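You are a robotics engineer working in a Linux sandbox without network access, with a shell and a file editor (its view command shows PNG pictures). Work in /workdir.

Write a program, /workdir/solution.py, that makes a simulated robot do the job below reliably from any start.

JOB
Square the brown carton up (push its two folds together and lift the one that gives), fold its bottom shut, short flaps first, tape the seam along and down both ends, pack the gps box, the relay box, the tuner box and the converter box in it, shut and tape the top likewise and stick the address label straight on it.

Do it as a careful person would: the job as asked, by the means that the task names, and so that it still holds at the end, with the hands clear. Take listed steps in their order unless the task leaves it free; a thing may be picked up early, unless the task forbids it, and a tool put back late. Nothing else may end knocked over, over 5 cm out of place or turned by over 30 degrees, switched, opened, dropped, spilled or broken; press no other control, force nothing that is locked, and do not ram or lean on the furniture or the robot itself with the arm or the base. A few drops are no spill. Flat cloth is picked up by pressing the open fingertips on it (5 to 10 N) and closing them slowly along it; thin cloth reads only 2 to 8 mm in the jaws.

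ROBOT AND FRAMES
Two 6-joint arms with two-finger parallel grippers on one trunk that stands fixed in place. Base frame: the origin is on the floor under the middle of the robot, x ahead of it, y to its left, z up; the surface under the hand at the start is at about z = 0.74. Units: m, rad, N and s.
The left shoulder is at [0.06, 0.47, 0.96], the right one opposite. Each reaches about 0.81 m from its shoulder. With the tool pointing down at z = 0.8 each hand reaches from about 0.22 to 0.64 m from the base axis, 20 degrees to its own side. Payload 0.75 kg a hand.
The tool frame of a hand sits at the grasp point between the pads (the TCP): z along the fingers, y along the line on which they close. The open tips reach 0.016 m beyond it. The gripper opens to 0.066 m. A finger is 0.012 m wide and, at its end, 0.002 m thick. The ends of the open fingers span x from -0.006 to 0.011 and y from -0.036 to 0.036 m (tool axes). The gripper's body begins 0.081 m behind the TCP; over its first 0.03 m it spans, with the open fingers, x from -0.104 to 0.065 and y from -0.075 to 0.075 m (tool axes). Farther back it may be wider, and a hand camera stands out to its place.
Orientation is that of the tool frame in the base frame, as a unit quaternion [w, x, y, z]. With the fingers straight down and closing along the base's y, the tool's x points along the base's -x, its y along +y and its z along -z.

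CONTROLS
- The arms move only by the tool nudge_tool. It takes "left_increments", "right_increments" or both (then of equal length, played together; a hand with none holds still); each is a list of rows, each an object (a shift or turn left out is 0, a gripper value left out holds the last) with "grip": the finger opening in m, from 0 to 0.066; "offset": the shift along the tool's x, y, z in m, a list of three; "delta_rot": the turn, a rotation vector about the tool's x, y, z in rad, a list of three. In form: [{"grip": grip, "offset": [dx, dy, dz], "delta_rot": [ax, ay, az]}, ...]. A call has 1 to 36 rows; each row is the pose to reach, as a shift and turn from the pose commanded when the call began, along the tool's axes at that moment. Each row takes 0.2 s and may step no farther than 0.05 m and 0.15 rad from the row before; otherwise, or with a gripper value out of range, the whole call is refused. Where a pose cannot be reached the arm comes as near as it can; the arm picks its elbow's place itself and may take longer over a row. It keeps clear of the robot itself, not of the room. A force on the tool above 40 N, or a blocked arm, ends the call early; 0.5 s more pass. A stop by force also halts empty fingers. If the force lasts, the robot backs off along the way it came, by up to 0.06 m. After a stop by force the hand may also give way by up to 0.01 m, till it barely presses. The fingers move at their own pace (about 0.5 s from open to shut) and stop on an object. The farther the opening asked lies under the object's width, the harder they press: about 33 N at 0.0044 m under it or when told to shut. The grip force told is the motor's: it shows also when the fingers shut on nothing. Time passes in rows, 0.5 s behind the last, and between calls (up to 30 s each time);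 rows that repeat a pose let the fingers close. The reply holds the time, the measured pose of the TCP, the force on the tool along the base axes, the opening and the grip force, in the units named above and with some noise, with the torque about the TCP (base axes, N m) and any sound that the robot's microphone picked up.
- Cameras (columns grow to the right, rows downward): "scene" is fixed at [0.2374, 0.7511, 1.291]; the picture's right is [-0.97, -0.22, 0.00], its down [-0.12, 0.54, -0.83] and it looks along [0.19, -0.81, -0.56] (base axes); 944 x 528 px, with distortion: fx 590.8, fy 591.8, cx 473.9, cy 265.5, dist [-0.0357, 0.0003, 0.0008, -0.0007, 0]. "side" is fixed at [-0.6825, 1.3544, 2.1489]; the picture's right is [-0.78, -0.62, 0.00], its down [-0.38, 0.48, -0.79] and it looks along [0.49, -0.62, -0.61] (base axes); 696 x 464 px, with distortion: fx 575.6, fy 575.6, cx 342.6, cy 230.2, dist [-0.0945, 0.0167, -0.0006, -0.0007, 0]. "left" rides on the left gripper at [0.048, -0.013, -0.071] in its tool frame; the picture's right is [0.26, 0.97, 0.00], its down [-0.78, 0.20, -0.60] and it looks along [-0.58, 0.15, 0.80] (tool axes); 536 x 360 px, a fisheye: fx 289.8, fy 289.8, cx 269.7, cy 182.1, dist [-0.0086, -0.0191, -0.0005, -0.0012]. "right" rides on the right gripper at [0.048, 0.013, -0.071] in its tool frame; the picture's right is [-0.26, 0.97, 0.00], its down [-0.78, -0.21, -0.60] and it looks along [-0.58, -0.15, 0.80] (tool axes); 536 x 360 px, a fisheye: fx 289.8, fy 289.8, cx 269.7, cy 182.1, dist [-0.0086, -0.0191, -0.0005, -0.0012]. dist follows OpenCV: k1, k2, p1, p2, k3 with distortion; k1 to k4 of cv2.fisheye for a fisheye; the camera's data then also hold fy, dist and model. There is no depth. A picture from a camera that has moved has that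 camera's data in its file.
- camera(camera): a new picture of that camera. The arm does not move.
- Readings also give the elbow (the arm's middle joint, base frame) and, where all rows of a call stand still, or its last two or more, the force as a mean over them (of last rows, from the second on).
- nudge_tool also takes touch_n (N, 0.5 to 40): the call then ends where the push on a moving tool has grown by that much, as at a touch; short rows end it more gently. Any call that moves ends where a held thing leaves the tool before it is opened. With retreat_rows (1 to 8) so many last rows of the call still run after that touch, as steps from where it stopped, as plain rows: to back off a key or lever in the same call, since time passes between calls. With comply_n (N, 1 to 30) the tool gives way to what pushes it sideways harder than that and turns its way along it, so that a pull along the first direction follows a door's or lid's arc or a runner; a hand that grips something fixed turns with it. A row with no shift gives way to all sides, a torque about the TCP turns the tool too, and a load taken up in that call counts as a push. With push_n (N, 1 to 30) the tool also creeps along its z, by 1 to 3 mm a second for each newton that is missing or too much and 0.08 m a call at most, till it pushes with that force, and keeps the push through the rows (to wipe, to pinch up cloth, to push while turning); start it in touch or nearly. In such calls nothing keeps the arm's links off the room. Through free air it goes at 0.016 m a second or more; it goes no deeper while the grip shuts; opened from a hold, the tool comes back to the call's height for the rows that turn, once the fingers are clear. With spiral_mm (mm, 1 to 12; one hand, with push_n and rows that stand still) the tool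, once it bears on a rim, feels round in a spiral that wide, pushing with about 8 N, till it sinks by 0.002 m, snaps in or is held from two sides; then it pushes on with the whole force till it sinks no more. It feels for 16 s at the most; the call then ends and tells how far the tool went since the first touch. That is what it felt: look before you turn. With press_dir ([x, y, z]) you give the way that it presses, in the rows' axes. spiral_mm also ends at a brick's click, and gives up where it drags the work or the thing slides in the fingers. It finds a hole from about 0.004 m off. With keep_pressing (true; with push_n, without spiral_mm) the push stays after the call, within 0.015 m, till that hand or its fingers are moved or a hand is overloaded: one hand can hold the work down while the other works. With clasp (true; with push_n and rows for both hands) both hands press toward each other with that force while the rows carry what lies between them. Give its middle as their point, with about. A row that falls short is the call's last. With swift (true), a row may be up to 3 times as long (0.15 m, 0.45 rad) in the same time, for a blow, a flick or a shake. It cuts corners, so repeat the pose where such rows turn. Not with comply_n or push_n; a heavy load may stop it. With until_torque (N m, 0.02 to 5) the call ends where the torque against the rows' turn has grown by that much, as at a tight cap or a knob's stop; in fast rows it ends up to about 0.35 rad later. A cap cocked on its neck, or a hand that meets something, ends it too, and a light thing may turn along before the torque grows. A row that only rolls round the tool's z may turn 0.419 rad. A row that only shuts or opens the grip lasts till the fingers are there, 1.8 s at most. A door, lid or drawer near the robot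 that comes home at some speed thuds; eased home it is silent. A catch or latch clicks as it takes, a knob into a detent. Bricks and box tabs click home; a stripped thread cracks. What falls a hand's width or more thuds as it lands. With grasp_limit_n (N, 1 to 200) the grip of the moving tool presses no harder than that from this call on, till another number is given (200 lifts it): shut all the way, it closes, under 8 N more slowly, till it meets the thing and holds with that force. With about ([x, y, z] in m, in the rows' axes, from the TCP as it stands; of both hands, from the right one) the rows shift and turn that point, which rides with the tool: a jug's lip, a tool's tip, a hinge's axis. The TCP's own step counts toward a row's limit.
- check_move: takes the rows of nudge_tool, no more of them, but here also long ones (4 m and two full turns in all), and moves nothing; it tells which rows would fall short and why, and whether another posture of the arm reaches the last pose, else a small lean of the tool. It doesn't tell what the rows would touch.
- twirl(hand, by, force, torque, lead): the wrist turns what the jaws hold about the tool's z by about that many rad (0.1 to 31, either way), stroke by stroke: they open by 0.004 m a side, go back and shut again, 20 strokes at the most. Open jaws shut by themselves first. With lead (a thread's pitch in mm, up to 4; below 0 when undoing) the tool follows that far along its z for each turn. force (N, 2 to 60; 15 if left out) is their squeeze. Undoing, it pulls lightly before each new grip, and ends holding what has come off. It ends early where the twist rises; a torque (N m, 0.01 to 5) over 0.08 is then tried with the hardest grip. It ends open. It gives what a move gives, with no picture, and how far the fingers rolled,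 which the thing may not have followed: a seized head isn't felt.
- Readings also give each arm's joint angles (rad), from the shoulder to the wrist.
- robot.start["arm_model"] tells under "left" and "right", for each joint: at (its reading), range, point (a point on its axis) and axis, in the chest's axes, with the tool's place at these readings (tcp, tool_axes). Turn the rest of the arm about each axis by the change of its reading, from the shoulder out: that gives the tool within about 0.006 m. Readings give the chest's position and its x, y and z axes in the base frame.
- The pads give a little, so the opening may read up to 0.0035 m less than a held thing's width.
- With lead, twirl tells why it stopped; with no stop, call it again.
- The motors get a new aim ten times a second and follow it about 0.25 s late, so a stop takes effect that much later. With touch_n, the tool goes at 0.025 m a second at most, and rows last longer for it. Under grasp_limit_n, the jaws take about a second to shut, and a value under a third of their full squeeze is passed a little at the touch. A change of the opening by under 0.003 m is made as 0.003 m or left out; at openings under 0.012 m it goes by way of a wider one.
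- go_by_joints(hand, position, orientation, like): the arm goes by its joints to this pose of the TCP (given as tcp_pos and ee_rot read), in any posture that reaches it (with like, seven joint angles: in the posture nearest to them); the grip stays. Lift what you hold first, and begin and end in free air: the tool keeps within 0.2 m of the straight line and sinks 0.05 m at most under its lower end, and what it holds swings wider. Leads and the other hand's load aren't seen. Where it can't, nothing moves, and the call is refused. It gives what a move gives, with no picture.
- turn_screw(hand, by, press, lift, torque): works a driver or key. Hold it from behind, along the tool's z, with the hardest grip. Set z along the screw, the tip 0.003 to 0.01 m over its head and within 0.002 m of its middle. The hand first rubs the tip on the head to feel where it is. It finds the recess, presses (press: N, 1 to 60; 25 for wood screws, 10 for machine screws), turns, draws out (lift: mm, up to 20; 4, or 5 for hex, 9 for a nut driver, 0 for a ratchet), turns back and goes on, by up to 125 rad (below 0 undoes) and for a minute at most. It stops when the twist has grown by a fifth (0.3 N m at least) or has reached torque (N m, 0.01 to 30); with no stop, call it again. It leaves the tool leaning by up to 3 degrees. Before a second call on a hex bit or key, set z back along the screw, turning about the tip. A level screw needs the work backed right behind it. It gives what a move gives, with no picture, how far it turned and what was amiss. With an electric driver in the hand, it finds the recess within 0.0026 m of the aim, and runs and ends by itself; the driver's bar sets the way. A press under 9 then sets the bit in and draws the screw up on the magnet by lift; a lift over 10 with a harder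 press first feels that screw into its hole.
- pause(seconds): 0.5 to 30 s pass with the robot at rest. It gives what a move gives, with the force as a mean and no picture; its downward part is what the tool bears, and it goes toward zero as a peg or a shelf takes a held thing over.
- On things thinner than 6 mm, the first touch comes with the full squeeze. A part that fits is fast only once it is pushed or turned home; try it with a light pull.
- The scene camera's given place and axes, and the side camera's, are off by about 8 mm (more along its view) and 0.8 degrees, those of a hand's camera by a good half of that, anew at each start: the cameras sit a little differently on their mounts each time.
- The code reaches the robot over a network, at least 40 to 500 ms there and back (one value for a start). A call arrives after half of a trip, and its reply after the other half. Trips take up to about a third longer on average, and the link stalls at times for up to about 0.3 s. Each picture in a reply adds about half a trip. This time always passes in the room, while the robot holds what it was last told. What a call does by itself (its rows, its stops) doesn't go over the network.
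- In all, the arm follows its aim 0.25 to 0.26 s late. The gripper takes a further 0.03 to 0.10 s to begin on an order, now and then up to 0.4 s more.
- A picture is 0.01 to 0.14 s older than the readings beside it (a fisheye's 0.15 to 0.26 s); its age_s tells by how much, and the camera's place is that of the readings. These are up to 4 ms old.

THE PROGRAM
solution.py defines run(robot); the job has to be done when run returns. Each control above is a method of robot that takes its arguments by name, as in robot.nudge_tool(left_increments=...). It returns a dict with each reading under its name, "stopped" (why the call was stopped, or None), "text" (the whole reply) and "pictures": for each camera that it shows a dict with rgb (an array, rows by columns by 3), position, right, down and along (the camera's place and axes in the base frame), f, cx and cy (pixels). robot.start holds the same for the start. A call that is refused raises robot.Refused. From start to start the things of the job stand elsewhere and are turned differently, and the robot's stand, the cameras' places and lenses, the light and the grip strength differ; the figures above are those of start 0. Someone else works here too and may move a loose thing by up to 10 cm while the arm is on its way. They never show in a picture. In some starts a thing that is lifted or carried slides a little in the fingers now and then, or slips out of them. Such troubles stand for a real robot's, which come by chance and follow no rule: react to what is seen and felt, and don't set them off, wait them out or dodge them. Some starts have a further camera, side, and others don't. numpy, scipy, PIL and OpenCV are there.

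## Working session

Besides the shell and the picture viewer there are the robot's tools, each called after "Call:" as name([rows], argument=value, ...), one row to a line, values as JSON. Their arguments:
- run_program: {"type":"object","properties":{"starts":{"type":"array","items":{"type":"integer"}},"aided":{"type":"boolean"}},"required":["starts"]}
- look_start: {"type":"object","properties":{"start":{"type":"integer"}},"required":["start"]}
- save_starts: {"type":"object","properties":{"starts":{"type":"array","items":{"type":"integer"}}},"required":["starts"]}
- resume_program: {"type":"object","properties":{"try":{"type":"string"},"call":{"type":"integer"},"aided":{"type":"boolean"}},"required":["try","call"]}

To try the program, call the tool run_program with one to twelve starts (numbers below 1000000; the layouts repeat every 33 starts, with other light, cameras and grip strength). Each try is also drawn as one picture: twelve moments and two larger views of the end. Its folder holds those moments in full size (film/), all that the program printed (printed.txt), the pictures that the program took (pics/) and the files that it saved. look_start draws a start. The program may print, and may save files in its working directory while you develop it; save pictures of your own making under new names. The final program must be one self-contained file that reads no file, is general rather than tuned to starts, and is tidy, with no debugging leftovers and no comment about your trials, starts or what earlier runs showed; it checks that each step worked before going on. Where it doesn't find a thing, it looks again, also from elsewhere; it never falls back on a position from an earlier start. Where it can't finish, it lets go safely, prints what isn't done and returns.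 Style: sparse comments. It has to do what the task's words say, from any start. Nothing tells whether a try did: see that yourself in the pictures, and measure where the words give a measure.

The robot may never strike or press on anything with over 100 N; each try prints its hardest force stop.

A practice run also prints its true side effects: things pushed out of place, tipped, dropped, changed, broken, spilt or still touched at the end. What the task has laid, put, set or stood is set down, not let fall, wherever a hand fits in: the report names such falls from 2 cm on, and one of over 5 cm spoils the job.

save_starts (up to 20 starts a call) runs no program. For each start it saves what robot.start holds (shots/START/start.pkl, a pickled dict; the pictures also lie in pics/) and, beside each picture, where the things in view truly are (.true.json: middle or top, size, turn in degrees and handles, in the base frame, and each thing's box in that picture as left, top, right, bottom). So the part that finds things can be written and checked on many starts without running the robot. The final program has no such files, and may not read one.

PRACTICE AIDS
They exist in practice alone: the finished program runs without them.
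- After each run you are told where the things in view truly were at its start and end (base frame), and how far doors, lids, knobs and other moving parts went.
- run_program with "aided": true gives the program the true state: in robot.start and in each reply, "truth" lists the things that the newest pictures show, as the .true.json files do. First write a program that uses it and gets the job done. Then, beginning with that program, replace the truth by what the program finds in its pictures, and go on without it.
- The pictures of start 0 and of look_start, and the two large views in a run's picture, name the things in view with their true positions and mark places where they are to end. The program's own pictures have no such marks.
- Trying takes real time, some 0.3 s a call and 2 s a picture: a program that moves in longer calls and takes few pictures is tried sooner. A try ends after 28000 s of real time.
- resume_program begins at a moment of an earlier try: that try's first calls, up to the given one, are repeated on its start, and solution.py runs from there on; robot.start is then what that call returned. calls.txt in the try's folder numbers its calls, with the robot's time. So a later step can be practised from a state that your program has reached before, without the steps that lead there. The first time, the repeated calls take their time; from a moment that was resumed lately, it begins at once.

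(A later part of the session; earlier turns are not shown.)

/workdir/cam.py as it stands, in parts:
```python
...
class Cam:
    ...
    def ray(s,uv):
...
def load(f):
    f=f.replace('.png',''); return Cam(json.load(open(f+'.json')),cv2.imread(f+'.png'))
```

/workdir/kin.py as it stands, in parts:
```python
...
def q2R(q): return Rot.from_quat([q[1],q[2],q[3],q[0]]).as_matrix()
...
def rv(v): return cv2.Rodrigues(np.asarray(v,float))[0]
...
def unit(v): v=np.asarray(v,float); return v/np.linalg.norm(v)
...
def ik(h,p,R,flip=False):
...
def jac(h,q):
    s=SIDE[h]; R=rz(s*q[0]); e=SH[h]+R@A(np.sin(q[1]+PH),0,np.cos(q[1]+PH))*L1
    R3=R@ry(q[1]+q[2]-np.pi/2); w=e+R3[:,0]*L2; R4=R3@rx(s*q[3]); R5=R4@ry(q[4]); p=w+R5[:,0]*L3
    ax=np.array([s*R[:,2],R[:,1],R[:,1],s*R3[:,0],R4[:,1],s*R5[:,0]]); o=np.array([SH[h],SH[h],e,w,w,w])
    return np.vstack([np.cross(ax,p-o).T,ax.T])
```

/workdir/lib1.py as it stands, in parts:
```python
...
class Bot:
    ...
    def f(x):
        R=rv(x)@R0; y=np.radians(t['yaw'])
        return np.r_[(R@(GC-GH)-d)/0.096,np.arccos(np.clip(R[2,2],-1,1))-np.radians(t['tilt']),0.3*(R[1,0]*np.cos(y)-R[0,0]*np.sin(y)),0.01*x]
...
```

View /workdir/v/a.png

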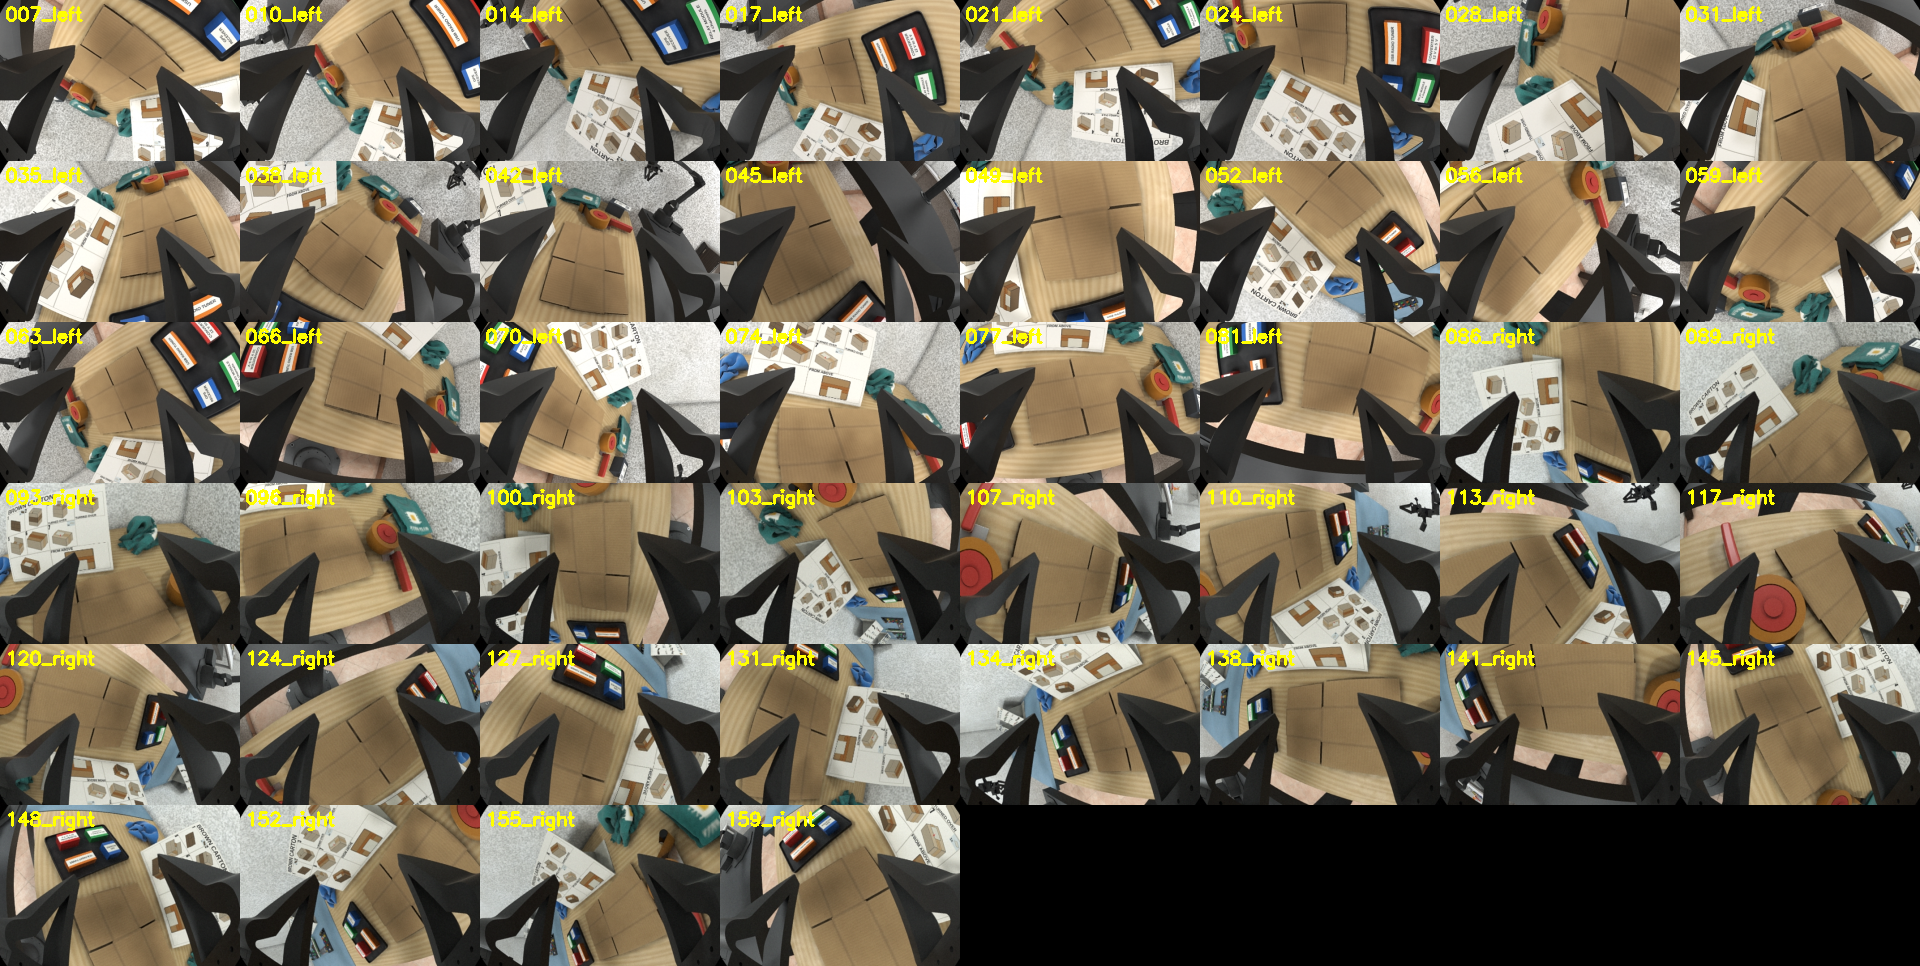

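```bash
cd /workdir; cat > ba0.py <<'EOF'
import pickle,sys,time
from cam import *
from scipy.optimize import least_squares
import scipy.sparse as sp
D=pickle.load(open(sys.argv[1]+'/calib.pkl','rb'))
print({k:v for k,v in D[0][2].items() if k!='rgb'}); print(D[0][1])
mask={}
for h in ('left','right'):
    I=np.array([cv2.cvtColor(d[2]['rgb'],cv2.COLOR_RGB2GRAY) for d in D if d[0]==h],float)
    m=(np.percentile(I,85,axis=0)>105).astype(np.uint8); m=cv2.morphologyEx(m,cv2.MORPH_OPEN,np.ones((5,5)))
    mask[h]=cv2.erode(m,np.ones((9,9)))*255
cv2.imwrite('v/a.png',np.hstack([mask['left'],mask['right']]))
sift=cv2.SIFT_create(2500,contrastThreshold=0.015)
F=[]
for h,r,p,t,q in D:
    g=cv2.cvtColor(p['rgb'],cv2.COLOR_RGB2GRAY); k,d=sift.detectAndCompute(g,mask[h]); c=Cam(p)
    uv=np.array([x.pt for x in k]); d=np.sqrt(d/d.sum(1,keepdims=True)); F.append((c,uv,d,c.ray(uv)))
print([len(f[1]) for f in F])
M={}; t0=time.time()
for i in range(len(F)):
    for j in range(i):
        S=F[i][2]@F[j][2].T; a=S.argmax(1); s1=S[np.arange(len(a)),a]; mut=S.argmax(0)[a]==np.arange(len(a)); S[np.arange(len(a)),a]=0; s2=S.max(1)
        ok=np.where(mut&((1-s1)<0.7*(1-s2)))[0]
        u,v=F[i][3][ok],F[j][3][a[ok]]; b=unit(F[i][0].p-F[j][0].p)
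        e=np.abs(np.cross(u,v)@b); ok=ok[e<0.15]
        if len(ok)<15: continue
        u,v=F[i][3][ok]@F[i][0].R,F[j][3][a[ok]]@F[j][0].R
        E,inl=cv2.findEssentialMat(u[:,:2]/u[:,2:],v[:,:2]/v[:,2:],np.eye(3),cv2.RANSAC,0.999,0.005)
        ok=ok[inl.ravel()>0]
        if len(ok)>=15: M[i,j]=np.c_[ok,a[ok]]
print(len(M),sum(map(len,M.values())),time.time()-t0)
print([sum(len(m) for k,m in M.items() if i in k) for i in range(len(F))])
pickle.dump(([(d[0],d[1],{k:v for k,v in d[2].items() if k!='rgb'},d[4]) for d in D],[f[1] for f in F],M),open(sys.argv[1]+'/match.pkl','wb'))
EOF
for s in 0 34 68; do python3 ba0.py runs/026_start$s | tail -4; done;  python3 ba0.py runs/026_start0 | head -2
```

```text
{'stopped': None, 't': 8.4, 'left_tcp_pos': [0.3831, 0.2289, 0.9318], 'left_ee_rot': [0.1, 0.538, 0.812, -0.202], 'left_ft_force': [-3.4, 1.9, 1.0], 'left_mean force': [-3.03, 1.56, 0.35], 'left_wrist_torque': [0.07, 0.1, -0.06], 'left_gripper_width': 0.0659, 'left_gripper_force': 0.1, 'left_joint angles': [0.433, 0.141, 0.0, 1.904, 0.513, 1.014, -0.995], 'left_elbow': [0.1521, 0.4278, 1.2489], 'right_tcp_pos': [0.2989, -0.4695, 1.053], 'right_ee_rot': [0.004, -0.001, 1.0, -0.002], 'right_ft_force': [2.2, 0.4, 0.9], 'right_mean force': [2.26, 0.37, 0.57], 'right_wrist_torque': [0.05, 0.0, -0.02], 'right_gripper_width': 0.0659, 'right_gripper_force': 0.1, 'right_joint angles': [0.003, -0.401, 0.0, 1.995, -0.003, 1.543, 0.002], 'right_elbow': [-0.002, -0.4701, 1.2591], 'chest position': [-0.0, 0.0001, 0.9599], 'chest axes': [[1.0, 0.0, 0.0], [0.0, 1.0, 0.0], [0.0, 0.0, 1.0]], 'truth': [{'name': 'brown carton', 'centre': [0.408, -0.013, 0.742], 'size': [0.22, 0.101, 0.004], 'yaw': -90.0, 'tilt': 0, 'foot_top_z': [0.74, 0.743]}, {'name': 'gps box', 'centre': [0.335, 0.333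, 0.76], 'size': [0.056, 0.052, 0.032], 'yaw': -81.0, 'tilt': 0, 'foot_top_z': [0.744, 0.776]}, {'name': 'brown carton inside', 'top': [0.363, -0.013, 0.818], 'size': [0.208, 0.138], 'yaw': -90.0}, {'name': 'relay box', 'centre': [0.357, 0.245, 0.757], 'size': [0.052, 0.078, 0.026], 'yaw': -81.0, 'tilt': 0, 'foot_top_z': [0.744, 0.77]}, {'name': 'tuner box', 'centre': [0.456, 0.355, 0.756], 'size': [0.036, 0.098, 0.024], 'yaw': -81.0, 'tilt': 0, 'foot_top_z': [0.744, 0.768]}, {'name': 'converter box', 'centre': [0.477, 0.264, 0.762], 'size': [0.046, 0.07, 0.036], 'yaw': -81.0, 'tilt': 0, 'foot_top_z': [0.744, 0.78]}, {'name': 'address label', 'centre': [0.342, -0.528, 0.815], 'size': [0.076, 0.114, 0.0], 'yaw': -90.0, 'tilt': 0, 'foot_top_z': [0.814, 0.816]}, {'name': 'black order tray', 'centre': [0.409, 0.299, 0.747], 'size': [0.2, 0.27, 0.014], 'yaw': -81.0, 'tilt': 0, 'foot_top_z': [0.74, 0.754]}, {'name': 'brown carton left wall', 'centre': [0.408, 0.022, 0.748], 'moves': 'turns', 'axis': [-1.0, 0.0, 0.0], 'pivot': [0.408, -0.053, 0.749], 'now': 2.0, 'shut_open': [90.0, 0.0]}, {'name': 'brown carton left bottom flap', 'centre': [0.323, 0.022, 0.748], 'handles': [[0.293, -0.002, 0.749]], 'moves': 'turns', 'axis': [0.0, -1.0, 0.03], 'pivot': [0.361, 0.022, 0.748], 'now': 0.0, 'shut_open': [90.0, 0.0]}, {'name': 'label feeder', 'centre': [0.368, -0.528, 0.777], 'size': [0.12, 0.118, 0.075], 'yaw': -90.0, 'tilt': 0, 'foot_top_z': [0.74, 0.815]}, {'name': 'brown carton left top flap', 'centre': [0.493, 0.022, 0.748], 'handles': [[0.523, 0.022, 0.748]], 'moves': 'turns', 'axis': [0.0, 1.0, -0.03], 'pivot': [0.455, 0.022, 0.748], 'now': 0.0, 'shut_open': [90.0, 0.0]}, {'name': 'brown carton front bottom flap', 'centre': [0.319, -0.013, 0.742], 'handles': [[0.289, 0.023, 0.742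]], 'moves': 'turns', 'axis': [0.0, 1.0, 0.0], 'pivot': [0.357, -0.013, 0.742], 'now': 0.0, 'shut_open': [90.0, 0.0]}, {'name': 'brown carton front top flap', 'centre': [0.497, -0.013, 0.742], 'handles': [[0.527, -0.013, 0.742]], 'moves': 'turns', 'axis': [0.0, -1.0, 0.0], 'pivot': [0.459, -0.013, 0.742], 'now': 0.0, 'shut_open': [90.0, 0.0]}, {'name': 'red tape gun', 'centre': [0.438, -0.378, 0.769], 'size': [0.307, 0.125, 0.058], 'yaw': 0.0, 'tilt': 0, 'foot_top_z': [0.74, 0.798], 'handles': [[0.344, -0.395, 0.769]]}, {'name': 'blue cloth', 'centre': [0.731, 0.375, 0.762], 'corners': [[0.676, 0.345, 0.757], [0.777, 0.276, 0.741], [0.779, 0.447, 0.741], [0.65, 0.414, 0.749]], 'top_z': 0.819, 'own_corners': [[0.65, 0.414, 0.749], [0.675, 0.384, 0.741], [0.777, 0.276, 0.741], [0.723, 0.457, 0.746]], 'lies_open': 0.21}]}
[1320, 1651, 1570, 1218, 1914, 1342, 1533, 1473, 1711, 1528, 1670, 538, 464, 1737, 1072, 898, 1211, 1327, 2258, 2281, 1248, 512, 1602, 2254, 1976, 1323, 572, 1555, 678, 1067, 863, 579, 726, 575, 917, 1485, 1036, 461, 427, 975, 1519, 1509, 1829, 579]
606 50528 25.481989860534668
[3172, 3900, 3087, 2443, 4055, 3199, 2920, 3128, 3929, 3227, 2834, 68, 212, 2860, 567, 1128, 2440, 2872, 4445, 5879, 2291, 275, 3228, 4712, 4635, 1795, 950, 2688, 630, 2313, 904, 169, 1167, 528, 1387, 2868, 1754, 602, 218, 2348, 2104, 3524, 2999, 602]
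{'stopped': None, 't': 8.0, 'left_tcp_pos': [0.3833, 0.2288, 0.9312], 'left_ee_rot': [0.101, 0.536, 0.813, -0.201], 'left_ft_force': [-3.2, 1.3, -0.4], 'left_mean force': [-3.59, 1.6, -0.13], 'left_wrist_torque': [0.03, -0.04, -0.01], 'left_gripper_width': 0.066, 'left_gripper_force': 0.1, 'left_joint angles': [0.433, 0.141, 0.0, 1.909, 0.517, 1.007, -0.997], 'left_elbow': [0.152, 0.4281, 1.249], 'right_tcp_pos': [0.2997, -0.4694, 1.0537], 'right_ee_rot': [0.004, -0.002, 1.0, 0.0], 'right_ft_force': [2.5, 0.8, 1.4], 'right_mean force': [2.43, 0.31, 1.27], 'right_wrist_torque': [0.02, -0.02, -0.03], 'right_gripper_width': 0.066, 'right_gripper_force': 0.0, 'right_joint angles': [0.003, -0.4, 0.0, 1.99, 0.0, 1.543, -0.002], 'right_elbow': [-0.0019, -0.4701, 1.2601], 'chest position': [-0.0, 0.0001, 0.9601], 'chest axes': [[1.0, 0.0, 0.0], [0.0, 1.0, 0.0], [0.0, 0.0, 1.0]], 'truth': [{'name': 'brown carton', 'centre': [0.462, 0.041, 0.742], 'size': [0.22, 0.101, 0.004], 'yaw': -86.0, 'tilt': 0, 'foot_top_z': [0.74, 0.743]}, {'name': 'gps box', 'centre': [0.508, 0.296, 0.76], 'size': [0.056, 0.052, 0.032], 'yaw': 106.0, 'tilt': 0, 'foot_top_z': [0.744, 0.776]}, {'name': 'brown carton inside', 'top': [0.418, 0.038, 0.818], 'size': [0.208, 0.138], 'yaw': -86.0}, {'name': 'relay box', 'centre': [0.475, 0.381, 0.757], 'size': [0.052, 0.078, 0.026], 'yaw': 106.0, 'tilt': 0, 'foot_top_z': [0.744, 0.77]}, {'name': 'tuner box', 'centre': [0.39, 0.26, 0.756], 'size': [0.036, 0.098, 0.024], 'yaw': 106.0, 'tilt': 0, 'foot_top_z': [0.744, 0.768]}, {'name': 'converter box', 'centre': [0.358, 0.347, 0.762], 'size': [0.046, 0.07, 0.036], 'yaw': 106.0, 'tilt': 0, 'foot_top_z': [0.744, 0.78]}, {'name': 'address label', 'centre': [0.334, -0.519, 0.815], 'size': [0.076, 0.114, 0.0], 'yaw': -104.0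, 'tilt': 0, 'foot_top_z': [0.814, 0.816]}, {'name': 'black order tray', 'centre': [0.43, 0.321, 0.747], 'size': [0.2, 0.27, 0.014], 'yaw': 106.0, 'tilt': 0, 'foot_top_z': [0.74, 0.754]}, {'name': 'brown carton left bottom flap', 'centre': [0.375, 0.07, 0.748], 'handles': [[0.347, 0.043, 0.749]], 'moves': 'turns', 'axis': [0.08, -1.0, 0.03], 'pivot': [0.413, 0.073, 0.748], 'now': 0.0, 'shut_open': [90.0, 0.0]}, {'name': 'brown carton left wall', 'centre': [0.459, 0.076, 0.748], 'moves': 'turns', 'axis': [-1.0, -0.08, 0.0], 'pivot': [0.465, 0.001, 0.749], 'now': 2.0, 'shut_open': [90.0, 0.0]}, {'name': 'brown carton front bottom flap', 'centre': [0.373, 0.034, 0.742], 'handles': [[0.341, 0.068, 0.742]], 'moves': 'turns', 'axis': [-0.08, 1.0, 0.0], 'pivot': [0.412, 0.037, 0.742], 'now': 0.0, 'shut_open': [90.0, 0.0]}, {'name': 'brown carton left top flap', 'centre': [0.544, 0.083, 0.748], 'handles': [[0.574, 0.085, 0.748]], 'moves': 'turns', 'axis': [-0.08, 1.0, -0.03], 'pivot': [0.506, 0.08, 0.748], 'now': 0.0, 'shut_open': [90.0, 0.0]}, {'name': 'label feeder', 'centre': [0.36, -0.526, 0.777], 'size': [0.12, 0.118, 0.075], 'yaw': -104.0, 'tilt': 0, 'foot_top_z': [0.74, 0.815]}, {'name': 'brown carton front top flap', 'centre': [0.551, 0.048, 0.742], 'handles': [[0.58, 0.05, 0.742]], 'moves': 'turns', 'axis': [0.08, -1.0, 0.0], 'pivot': [0.513, 0.045, 0.742], 'now': 0.0, 'shut_open': [90.0, 0.0]}, {'name': 'red tape gun', 'centre': [0.431, -0.304, 0.769], 'size': [0.307, 0.125, 0.058], 'yaw': -2.0, 'tilt': 0, 'foot_top_z': [0.74, 0.798], 'handles': [[0.337, -0.318, 0.769]]}, {'name': 'brown carton back bottom flap', 'centre': [0.385, -0.115, 0.751], 'handles': [[0.358, -0.153, 0.751]], 'moves': 'turns', 'axis': [0.08, -1.0, 0.0], 'pivot': [0.423, -0.112, 0.751], 'now': 0.0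, 'shut_open': [90.0, 0.0]}]}
[1343, 1722, 1628, 1406, 1859, 1382, 1591, 1462, 1624, 1506, 1811, 602, 470, 1625, 1447, 997, 1445, 1186, 2158, 1948, 1092, 579, 2119, 2246, 2249, 1728, 1133, 2211, 887, 1342, 960, 918, 1151, 775, 1160, 1794, 1570, 964, 694, 1366, 1729, 1980, 2111, 944]
657 56616 30.925829648971558
[3606, 4508, 3576, 3304, 4389, 3559, 3486, 3448, 4102, 3536, 3396, 305, 192, 2877, 1020, 1074, 3355, 2727, 4688, 5603, 2222, 280, 3772, 4240, 5200, 2688, 1350, 3439, 675, 2646, 965, 229, 1821, 683, 1525, 2936, 2328, 1182, 323, 2502, 1737, 4018, 2787, 933]
{'stopped': None, 't': 7.7, 'left_tcp_pos': [0.3828, 0.2284, 0.9317], 'left_ee_rot': [0.101, 0.536, 0.814, -0.201], 'left_ft_force': [-2.0, 1.3, 0.5], 'left_mean force': [-2.66, 1.42, 0.5], 'left_wrist_torque': [0.04, 0.07, -0.07], 'left_gripper_width': 0.066, 'left_gripper_force': 0.1, 'left_joint angles': [0.435, 0.14, 0.0, 1.909, 0.517, 1.007, -0.993], 'left_elbow': [0.1511, 0.4279, 1.249], 'right_tcp_pos': [0.298, -0.4693, 1.0536], 'right_ee_rot': [0.004, 0.001, 1.0, 0.0], 'right_ft_force': [3.2, 1.0, 0.0], 'right_mean force': [2.79, 0.23, 0.98], 'right_wrist_torque': [0.01, -0.08, -0.02], 'right_gripper_width': 0.066, 'right_gripper_force': 0.1, 'right_joint angles': [0.003, -0.405, 0.0, 1.995, 0.0, 1.545, 0.003], 'right_elbow': [-0.004, -0.47, 1.2589], 'chest position': [-0.0, -0.0001, 0.9602], 'chest axes': [[1.0, 0.0, 0.0], [0.0, 1.0, 0.0], [0.0, 0.0, 1.0]], 'truth': [{'name': 'brown carton', 'centre': [0.441, -0.091, 0.742], 'size': [0.22, 0.101, 0.004], 'yaw': -72.0, 'tilt': 0, 'foot_top_z': [0.74, 0.743]}, {'name': 'gps box', 'centre': [0.408, 0.262, 0.76], 'size': [0.056, 0.052, 0.032], 'yaw': -94.0, 'tilt': 0, 'foot_top_z': [0.744, 0.776]}, {'name': 'brown carton inside', 'top': [0.399, -0.105, 0.818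], 'size': [0.208, 0.138], 'yaw': -72.0}, {'name': 'relay box', 'centre': [0.41, 0.172, 0.757], 'size': [0.052, 0.078, 0.026], 'yaw': -94.0, 'tilt': 0, 'foot_top_z': [0.744, 0.77]}, {'name': 'tuner box', 'centre': [0.531, 0.257, 0.756], 'size': [0.036, 0.098, 0.024], 'yaw': -94.0, 'tilt': 0, 'foot_top_z': [0.744, 0.768]}, {'name': 'converter box', 'centre': [0.532, 0.164, 0.762], 'size': [0.046, 0.07, 0.036], 'yaw': -94.0, 'tilt': 0, 'foot_top_z': [0.744, 0.78]}, {'name': 'address label', 'centre': [0.356, -0.589, 0.815], 'size': [0.076, 0.114, 0.0], 'yaw': -78.0, 'tilt': 0, 'foot_top_z': [0.814, 0.816]}, {'name': 'black order tray', 'centre': [0.473, 0.213, 0.747], 'size': [0.2, 0.27, 0.014], 'yaw': -94.0, 'tilt': 0, 'foot_top_z': [0.74, 0.754]}, {'name': 'label feeder', 'centre': [0.381, -0.584, 0.777], 'size': [0.12, 0.118, 0.075], 'yaw': -78.0, 'tilt': 0, 'foot_top_z': [0.74, 0.815]}, {'name': 'brown carton left wall', 'centre': [0.431, -0.058, 0.748], 'moves': 'turns', 'axis': [-0.95, -0.3, 0.0], 'pivot': [0.453, -0.129, 0.749], 'now': 2.0, 'shut_open': [90.0, 0.0]}, {'name': 'brown carton left top flap', 'centre': [0.512, -0.032, 0.748], 'handles': [[0.54, -0.023, 0.748]], 'moves': 'turns', 'axis': [-0.3, 0.95, -0.03], 'pivot': [0.475, -0.044, 0.748], 'now': 0.0, 'shut_open': [90.0, 0.0]}, {'name': 'brown carton left bottom flap', 'centre': [0.35, -0.084, 0.748], 'handles': [[0.329, -0.116, 0.749]], 'moves': 'turns', 'axis': [0.3, -0.95, 0.03], 'pivot': [0.386, -0.072, 0.748], 'now': 0.0, 'shut_open': [90.0, 0.0]}, {'name': 'brown carton front top flap', 'centre': [0.526, -0.064, 0.742], 'handles': [[0.554, -0.055, 0.742]], 'moves': 'turns', 'axis': [0.3, -0.95, 0.0], 'pivot': [0.49, -0.076, 0.742], 'now': 0.0, 'shut_open': [90.0, 0.0]}, {'name': 'brown carton back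 bottom flap', 'centre': [0.402, -0.261, 0.751], 'handles': [[0.385, -0.304, 0.751]], 'moves': 'turns', 'axis': [0.3, -0.95, 0.0], 'pivot': [0.439, -0.25, 0.751], 'now': 0.0, 'shut_open': [90.0, 0.0]}, {'name': 'brown carton front bottom flap', 'centre': [0.357, -0.118, 0.742], 'handles': [[0.317, -0.093, 0.742]], 'moves': 'turns', 'axis': [-0.3, 0.95, 0.0], 'pivot': [0.393, -0.107, 0.742], 'now': 0.0, 'shut_open': [90.0, 0.0]}, {'name': 'red tape gun', 'centre': [0.543, -0.409, 0.769], 'size': [0.307, 0.125, 0.058], 'yaw': -6.0, 'tilt': 0, 'foot_top_z': [0.74, 0.798], 'handles': [[0.449, -0.417, 0.769]]}]}
[1509, 1788, 1856, 1285, 1802, 1384, 1700, 1757, 1754, 1682, 2048, 533, 414, 1504, 1175, 653, 1131, 1156, 1965, 2379, 1118, 385, 1666, 2230, 2075, 1414, 767, 1593, 550, 1122, 617, 373, 908, 534, 1141, 1467, 1075, 548, 409, 1182, 1397, 1567, 1522, 701]
637 54851 24.304311752319336
[3900, 4669, 4310, 2842, 4689, 3083, 3141, 3875, 4013, 3808, 3974, 803, 548, 3003, 887, 913, 3102, 2623, 3422, 6669, 2089, 749, 3145, 4015, 4680, 1989, 1563, 2277, 514, 2250, 701, 89, 1333, 733, 1845, 3001, 1894, 653, 301, 2316, 2054, 3421, 3044, 772]
{'position': array([0.3563, 0.2963, 0.9797]), 'right': array([ 0.7817,  0.5413, -0.3096]), 'down': array([ 0.5316, -0.319 ,  0.7846]), 'along': array([ 0.326 , -0.7779, -0.5372]), 'f': 289.8, 'cx': 269.7, 'cy': 182.1, 'fy': 289.8, 'dist': array([-0.0086, -0.0191, -0.0005, -0.0012]), 'model': 'fisheye', 'age_s': 0.256}
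{'stopped': None, 't': 8.4, 'left_tcp_pos': [0.3831, 0.2289, 0.9318], 'left_ee_rot': [0.1, 0.538, 0.812, -0.202], 'left_ft_force': [-3.4, 1.9, 1.0], 'left_mean force': [-3.03, 1.56, 0.35], 'left_wrist_torque': [0.07, 0.1, -0.06], 'left_gripper_width': 0.0659, 'left_gripper_force': 0.1, 'left_joint angles': [0.433, 0.141, 0.0, 1.904, 0.513, 1.014, -0.995], 'left_elbow': [0.1521, 0.4278, 1.2489], 'right_tcp_pos': [0.2989, -0.4695, 1.053], 'right_ee_rot': [0.004, -0.001, 1.0, -0.002], 'right_ft_force': [2.2, 0.4, 0.9], 'right_mean force': [2.26, 0.37, 0.57], 'right_wrist_torque': [0.05, 0.0, -0.02], 'right_gripper_width': 0.0659, 'right_gripper_force': 0.1, 'right_joint angles': [0.003, -0.401, 0.0, 1.995, -0.003, 1.543, 0.002], 'right_elbow': [-0.002, -0.4701, 1.2591], 'chest position': [-0.0, 0.0001, 0.9599], 'chest axes': [[1.0, 0.0, 0.0], [0.0, 1.0, 0.0], [0.0, 0.0, 1.0]], 'truth': [{'name': 'brown carton', 'centre': [0.408, -0.013, 0.742], 'size': [0.22, 0.101, 0.004], 'yaw': -90.0, 'tilt': 0, 'foot_top_z': [0.74, 0.743]}, {'name': 'gps box', 'centre': [0.335, 0.333, 0.76], 'size': [0.056, 0.052, 0.032], 'yaw': -81.0, 'tilt': 0, 'foot_top_z': [0.744, 0.776]}, {'name': 'brown carton inside', 'top': [0.363, -0.013, 0.818], 'size': [0.208, 0.138], 'yaw': -90.0}, {'name': 'relay box', 'centre': [0.357, 0.245, 0.757], 'size': [0.052, 0.078, 0.026], 'yaw': -81.0, 'tilt': 0, 'foot_top_z': [0.744, 0.77]}, {'name': 'tuner box', 'centre': [0.456, 0.355, 0.756], 'size': [0.036, 0.098, 0.024], 'yaw': -81.0, 'tilt': 0, 'foot_top_z': [0.744, 0.768]}, {'name': 'converter box', 'centre': [0.477, 0.264, 0.762], 'size': [0.046, 0.07, 0.036], 'yaw': -81.0, 'tilt': 0, 'foot_top_z': [0.744, 0.78]}, {'name': 'address label', 'centre': [0.342, -0.528, 0.815], 'size': [0.076, 0.114, 0.0], 'yaw':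 -90.0, 'tilt': 0, 'foot_top_z': [0.814, 0.816]}, {'name': 'black order tray', 'centre': [0.409, 0.299, 0.747], 'size': [0.2, 0.27, 0.014], 'yaw': -81.0, 'tilt': 0, 'foot_top_z': [0.74, 0.754]}, {'name': 'brown carton left wall', 'centre': [0.408, 0.022, 0.748], 'moves': 'turns', 'axis': [-1.0, 0.0, 0.0], 'pivot': [0.408, -0.053, 0.749], 'now': 2.0, 'shut_open': [90.0, 0.0]}, {'name': 'brown carton left bottom flap', 'centre': [0.323, 0.022, 0.748], 'handles': [[0.293, -0.002, 0.749]], 'moves': 'turns', 'axis': [0.0, -1.0, 0.03], 'pivot': [0.361, 0.022, 0.748], 'now': 0.0, 'shut_open': [90.0, 0.0]}, {'name': 'label feeder', 'centre': [0.368, -0.528, 0.777], 'size': [0.12, 0.118, 0.075], 'yaw': -90.0, 'tilt': 0, 'foot_top_z': [0.74, 0.815]}, {'name': 'brown carton left top flap', 'centre': [0.493, 0.022, 0.748], 'handles': [[0.523, 0.022, 0.748]], 'moves': 'turns', 'axis': [0.0, 1.0, -0.03], 'pivot': [0.455, 0.022, 0.748], 'now': 0.0, 'shut_open': [90.0, 0.0]}, {'name': 'brown carton front bottom flap', 'centre': [0.319, -0.013, 0.742], 'handles': [[0.289, 0.023, 0.742]], 'moves': 'turns', 'axis': [0.0, 1.0, 0.0], 'pivot': [0.357, -0.013, 0.742], 'now': 0.0, 'shut_open': [90.0, 0.0]}, {'name': 'brown carton front top flap', 'centre': [0.497, -0.013, 0.742], 'handles': [[0.527, -0.013, 0.742]], 'moves': 'turns', 'axis': [0.0, -1.0, 0.0], 'pivot': [0.459, -0.013, 0.742], 'now': 0.0, 'shut_open': [90.0, 0.0]}, {'name': 'red tape gun', 'centre': [0.438, -0.378, 0.769], 'size': [0.307, 0.125, 0.058], 'yaw': 0.0, 'tilt': 0, 'foot_top_z': [0.74, 0.798], 'handles': [[0.344, -0.395, 0.769]]}, {'name': 'blue cloth', 'centre': [0.731, 0.375, 0.762], 'corners': [[0.676, 0.345, 0.757], [0.777, 0.276, 0.741], [0.779, 0.447, 0.741], [0.65, 0.414, 0.749]], 'top_z': 0.819, 'own_corners':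 [[0.65, 0.414, 0.749], [0.675, 0.384, 0.741], [0.777, 0.276, 0.741], [0.723, 0.457, 0.746]], 'lies_open': 0.21}]}
```

View /workdir/v/a.png

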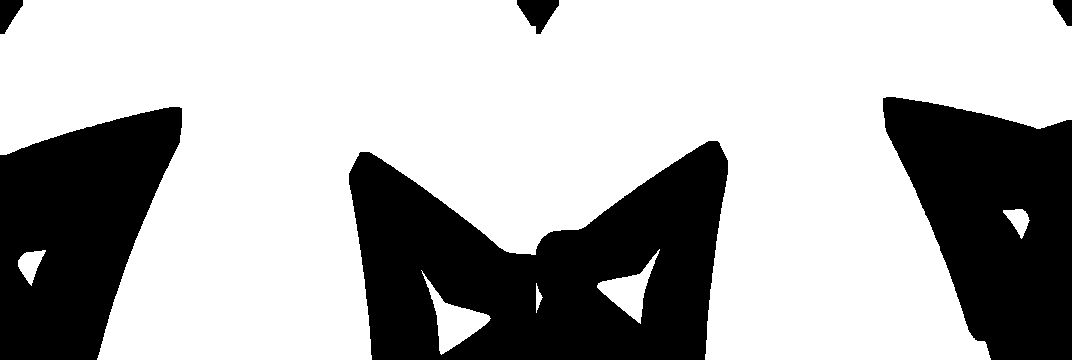

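```bash
cd /workdir; sed -i '/^print({k:v for k,v in D/d' ba0.py; cat > ba1.py <<'EOF'
import pickle,sys,time
from cam import *
np.set_printoptions(precision=2)
D,UV,M=pickle.load(open(sys.argv[1]+'/match.pkl','rb'))
C=[Cam(d[2]) for d in D]; N=len(D)
rng=np.random.default_rng(0)
I,J,U,V=[],[],[],[]
for (i,j),m in M.items():
    m=m[rng.permutation(len(m))[:40]]
    I+=[i]*len(m); J+=[j]*len(m); U.append(C[i].ray(UV[i][m[:,0]])@C[i].R); V.append(C[j].ray(UV[j][m[:,1]])@C[j].R)
I,J,U,V=np.array(I),np.array(J),np.vstack(U),np.vstack(V)
def epi(P,R):
    u=np.einsum('nij,nj->ni',R[I],U); v=np.einsum('nij,nj->ni',R[J],V); b=P[I]-P[J]
    return np.einsum('ni,ni->n',np.cross(u,v),b)/np.sqrt((np.cross(u,b)**2).sum(1)+(np.cross(v,b)**2).sum(1))*290
def fit(pose,sig,it=(12,8,4,2,1,1,0.7,0.7,0.7,0.7)):
    x=np.zeros(len(sig))
    for c in it:
        r=epi(*pose(x*sig)); w=1/(1+(r/c)**2)
        Jm=np.column_stack([(epi(*pose((x+1e-3*e)*sig))-r)/1e-3 for e in np.eye(len(x))])
        H=Jm.T@(Jm*w[:,None])/c**2*0.2+np.eye(len(x)); x-=np.linalg.solve(H,Jm.T@(w*r)/c**2*0.2+x)
    r=epi(*pose(x*sig)); print('median',round(np.median(np.abs(r)),3),'<1px',round((np.abs(r)<1).mean(),3))
    return x*sig,np.sqrt(np.diag(np.linalg.inv(H)))*sig
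P0=np.array([c.p for c in C]); R0=np.array([c.R for c in C])
TP=np.array([d[1][d[0]+'_tcp_pos'] for d in D]); TR=np.array([q2R(d[1][d[0]+'_ee_rot']) for d in D])
Q=np.array([ik(d[0],TP[i],TR[i]) for i,d in enumerate(D)]); Hn=np.array([d[0]=='right' for d in D],int)
JA=np.array([jac(d[0],Q[i]) for i,d in enumerate(D)])
def rots(w): return Rot.from_rotvec(w).as_matrix()
if __name__=='__main__':
    print('raw',np.median(np.abs(epi(P0,R0))))
    def free(x): x=x.reshape(N,6); return P0+x[:,:3],rots(x[:,3:])@R0
    x,s=fit(free,np.tile([.01]*3+[.06]*3,N)); x=x.reshape(N,6); s=s.reshape(N,6)
    P,R=free(x); pickle.dump((P,R,s),open(sys.argv[1]+'/free.pkl','wb'))
    for i in range(N):
        dR=rv(x[i,3:]); dt=P[i]+dR@(TP[i]-P0[i])-TP[i]
        if len(sys.argv)>2: print(D[i][0][0],Q[i],'dTCP',(dt*1000).round(1),'rot tool',np.degrees(TR[i].T@x[i,3:]).round(1),'dq',np.degrees(np.linalg.solve(JA[i],np.r_[dt,x[i,3:]])).round(1))
EOF
time python3 ba1.py runs/026_start0 v
```

```text
raw 6.761800430272293
median 0.168 <1px 0.922
l [ 0.43  0.14  1.91  0.52  1.01 -1.  ] dTCP [-3.3  5.6 -6.2] rot tool [-1.1  1.6  1.5] dq [ 0.3 -0.4  1.3 -2.  -1.  -0.4]
l [ 0.31  0.14  1.83  0.74  1.33 -0.85] dTCP [-5.5  4.5 -7.3] rot tool [-1.6  1.8  0.8] dq [ 0.5 -0.6  1.2 -2.3 -0.8 -0.3]
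l [ 0.07  0.22  1.8   0.76  1.26 -1.03] dTCP [-5.9  1.9 -6. ] rot tool [-1.1  1.9  1. ] dq [ 0.6 -0.5  1.  -2.1 -0.7 -0.3]
l [ 0.07 -0.05  1.83  0.59  1.66 -0.58] dTCP [-4.1  3.6 -6.9] rot tool [-2.3  1.5  0.2] dq [ 0.8 -0.5  0.9 -2.5 -0.8 -0. ]
l [ 0.63 -0.03  1.66  0.27  1.22 -0.24] dTCP [-2.1  6.2 -7.7] rot tool [-2.3  0.6  1.1] dq [ 0.7 -0.9  2.1 -2.7 -1.3  0.1]
l [ 0.6  -0.09  2.03  0.43  0.87  0.09] dTCP [-2.4  5.5 -7.3] rot tool [-2.1  0.   1.8] dq [ 0.6 -0.3  1.2 -2.6 -0.8  0.1]
l [ 0.42  0.74  1.12  1.09  1.29 -0.11] dTCP [-9.   2.2 -7.5] rot tool [-2.6  0.8  0.9] dq [ 0.6 -1.2  2.1 -2.5 -0.4 -0.7]
l [0.37 0.73 1.57 1.62 1.33 0.16] dTCP [-11.    0.1  -4.6] rot tool [-3.1  0.1  0.7] dq [ 0.3 -0.5  0.6 -2.9  0.3  0. ]
l [ 0.09  0.32  2.14  1.73  1.28 -0.11] dTCP [-9.9 -4.6 -3.2] rot tool [-2.9  0.7  0.9] dq [ 0.6 -0.4  0.1 -2.7 -0.   0.2]
l [0.29 0.14 2.19 1.91 0.9  0.96] dTCP [-7.5 -4.1 -3. ] rot tool [-2.3 -1.4  1.6] dq [ 0.2  0.1 -0.3 -3.2  0.9  0.5]
l [0.14 0.56 1.58 1.62 1.41 1.1 ] dTCP [-9.4 -3.8 -4.2] rot tool [-2.5 -2.1  0.5] dq [ 0.5 -0.2 -0.3 -2.9  0.8  0.4]
l [0.38 0.89 0.7  1.04 1.82 1.53] dTCP [-5.4  2.2 -6.8] rot tool [-1.5 -2.4 -0.4] dq [ 0.5 -0.3  0.6 -2.5  0.8 -0.2]
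l [0.74 0.76 0.87 0.31 1.25 1.83] dTCP [-2.9  5.6 -5.3] rot tool [-0.5 -2.2  1. ] dq [ 0.4 -0.6  1.5 -2.1  0.1 -0.2]
l [ 1.05  0.59  0.78 -0.18  1.57  1.51] dTCP [-2.1  7.3 -6.1] rot tool [-0.9 -2.6  0.5] dq [ 0.8 -2.   4.9 -2.8 -1.9  0.8]
l [0.6  0.7  1.09 0.83 0.94 2.65] dTCP [-5.   0.6 -6.3] rot tool [ 0.6 -1.9  1.7] dq [ 0.4  0.2 -0.1 -1.8  1.  -0.5]
l [ 1.1   0.7   0.89 -0.16  1.61  0.05] dTCP [ 0.7 10.  -3.3] rot tool [-2.8 -0.   0.3] dq [ 0.5 -2.4  5.2 -2.7 -2.6  0.5]
l [ 0.24  0.46  1.18  0.59  1.89 -0.52] dTCP [-5.3  4.  -6. ] rot tool [-2.3  1.4 -0.4] dq [ 0.6 -1.2  2.1 -2.8 -1.  -0.5]
l [ 1.33 -0.01  2.19 -1.18  0.97 -0.9 ] dTCP [3.3 1.5 2.4] rot tool [-1.5  1.4  1.4] dq [-0.3 -0.6  1.3 -3.  -0.8  0.8]
l [ 1.03 -0.43  2.48 -1.52  0.73 -0.4 ] dTCP [2.9 0.9 0.5] rot tool [-2.2  0.5  1.6] dq [-1.1 -0.2  1.4 -5.1 -1.5  2.6]
l [ 1.22  0.4   2.13 -2.07  1.23 -0.49] dTCP [-3.4 -3.3  3.7] rot tool [-2.5  1.3  0.6] dq [-0.1 -0.4  1.2 -3.3  0.3  1.2]
l [ 1.27  0.22  1.79 -1.2   0.91 -1.56] dTCP [0.9 2.4 1.4] rot tool [-0.4  1.6  1.5] dq [-0.  -0.6  1.6 -2.7 -0.7  0.8]
l [ 0.77  0.55  1.04 -0.18  1.45 -2.41] dTCP [ 2.3  4.7 -2.1] rot tool [1.6 0.4 0.7] dq [-0.   0.2  0.1 -1.5  0.4 -0.5]
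r [ 1.17  0.3   1.77 -0.97  1.14 -0.04] dTCP [ 0.6 -5.1 -0.1] rot tool [-2.   3.  -0.1] dq [-0.4  1.1 -2.2  2.4  3.5 -2.1]
r [ 1.37  0.79  1.52 -1.39  1.83 -0.6 ] dTCP [-1.4 -3.5  2.5] rot tool [-4.5  1.3 -1.6] dq [-0.5  1.5 -3.6  2.2  3.6 -3. ]
r [ 1.3   0.57  1.62 -1.51  1.51 -1.23] dTCP [ 1.6 -7.7  3. ] rot tool [-4.7 -1.4 -0.9] dq [-0.4  1.2 -3.   2.7  3.7 -2.9]
r [ 1.34  0.58  1.28 -0.98  1.67 -1.91] dTCP [ 0.8 -2.5  2.3] rot tool [-2.7 -3.8 -1.1] dq [-0.9  2.2 -4.9  2.1  4.6 -3.5]
r [ 1.01  0.35  1.23 -0.39  1.67 -0.87] dTCP [-4.   1.   1.9] rot tool [-3.7 -0.1 -1.2] dq [-0.6  1.8 -3.6  2.4  4.2 -2.1]
r [ 0.6  -0.3   2.01 -0.13  1.02 -0.76] dTCP [-5.8  4.5 -3.7] rot tool [-3.1  0.3 -0.3] dq [ 0.1  1.  -1.   2.4  2.4 -1.4]
r [ 0.29  0.59  1.4   0.7   1.7  -0.66] dTCP [ 1.9  4.5 12.7] rot tool [-3.4 -0.1 -2.6] dq [-0.3  0.9 -2.5  2.7  3.4 -1.5]
r [ 0.3   0.34  1.66  1.03  1.41 -0.41] dTCP [ 1.   3.2 10.4] rot tool [-3.4  0.8 -2.3] dq [-0.4  0.9 -1.4  2.7  2.7 -2.6]
r [ 0.35  0.86  1.18  1.27  1.7  -0.08] dTCP [ 4.5 -2.1 12.2] rot tool [-2.7  1.8 -3.3] dq [-0.6  1.  -2.4  2.4  2.9 -1.8]
r [0.09 0.81 1.21 0.84 1.97 0.07] dTCP [ 4.6  3.2 12. ] rot tool [-2.2  2.1 -3.3] dq [-0.1  1.2 -2.8  3.   3.  -1.1]
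r [ 0.48  0.51  1.01  0.62  1.78 -0.27] dTCP [-2.3 -0.7  7.3] rot tool [-2.6  1.1 -2.6] dq [-0.6  1.  -2.1  2.4  2.9 -2. ]
r [0.7  0.45 1.25 0.75 1.47 0.75] dTCP [ 3.1 -0.5  7. ] rot tool [-0.4  2.6 -2.2] dq [-1.   1.5 -2.7  2.   3.2 -2.3]
r [0.73 0.47 1.59 1.39 0.72 0.35] dTCP [ 2.7  2.  11.1] rot tool [-1.5  3.  -1. ] dq [-1.   0.6 -1.5  2.4  3.3 -2.7]
r [ 0.74  0.01  2.13  1.77  0.43 -0.16] dTCP [ 3.3  5.7 10.2] rot tool [-2.8  2.5 -0.4] dq [-1.   0.8 -0.9  4.7  3.8 -5.1]
r [ 0.66  0.12  1.87 -0.04  0.18 -2.19] dTCP [-2.3 -1.9 -7.1] rot tool [-2.  -1.7  0.4] dq [-0.1  0.3 -0.5  2.1  2.8 -1.7]
r [ 0.64  0.21  1.65  0.14  0.52 -2.83] dTCP [-3.6 -1.3 -3.3] rot tool [-0.1 -2.6  0.2] dq [-0.3  0.3 -0.9  1.6  3.1 -1.4]
r [ 0.58  0.56  1.15  0.26  1.18 -2.85] dTCP [-5.1 -1.   5.3] rot tool [ 0.9 -2.3 -1.1] dq [-0.4  0.2 -1.4  1.7  3.3 -1.8]
r [ 1.1   0.03  2.07 -1.45  0.24 -2.37] dTCP [19.1 -7.9  3.7] rot tool [-3.3 -2.8  0.5] dq [-1.   0.6 -1.2  0.6  3.5 -0.7]
r [ 1.15  0.28  1.74 -1.75  0.15 -2.09] dTCP [22.6 -6.8  7.6] rot tool [-4.2 -2.1  0.3] dq [-1.1  0.3 -1.2  2.2  3.7 -2.4]
r [ 0.92  0.04  1.95 -1.06  0.59 -0.78] dTCP [ 4.6 -9.5 -3.6] rot tool [-2.9  1.9  0.5] dq [-0.3  0.7 -0.9  1.7  3.3 -1.1]
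r [ 0.5  -0.4   2.49 -1.82  0.25 -0.39] dTCP [ 5.9 -7.2  2. ] rot tool [-1.6  3.8  0.5] dq [ 1.3  1.  -0.2 -1.   5.4  2.2]
r [0.57 0.63 1.12 0.94 0.9  1.95] dTCP [-1.3 -0.8  6.3] rot tool [ 2.5  0.7 -1.3] dq [-0.8  0.7 -1.9  1.5  3.3 -1.9]
real	0m10.656s
user	0m10.305s
sys	0m1.840s
```

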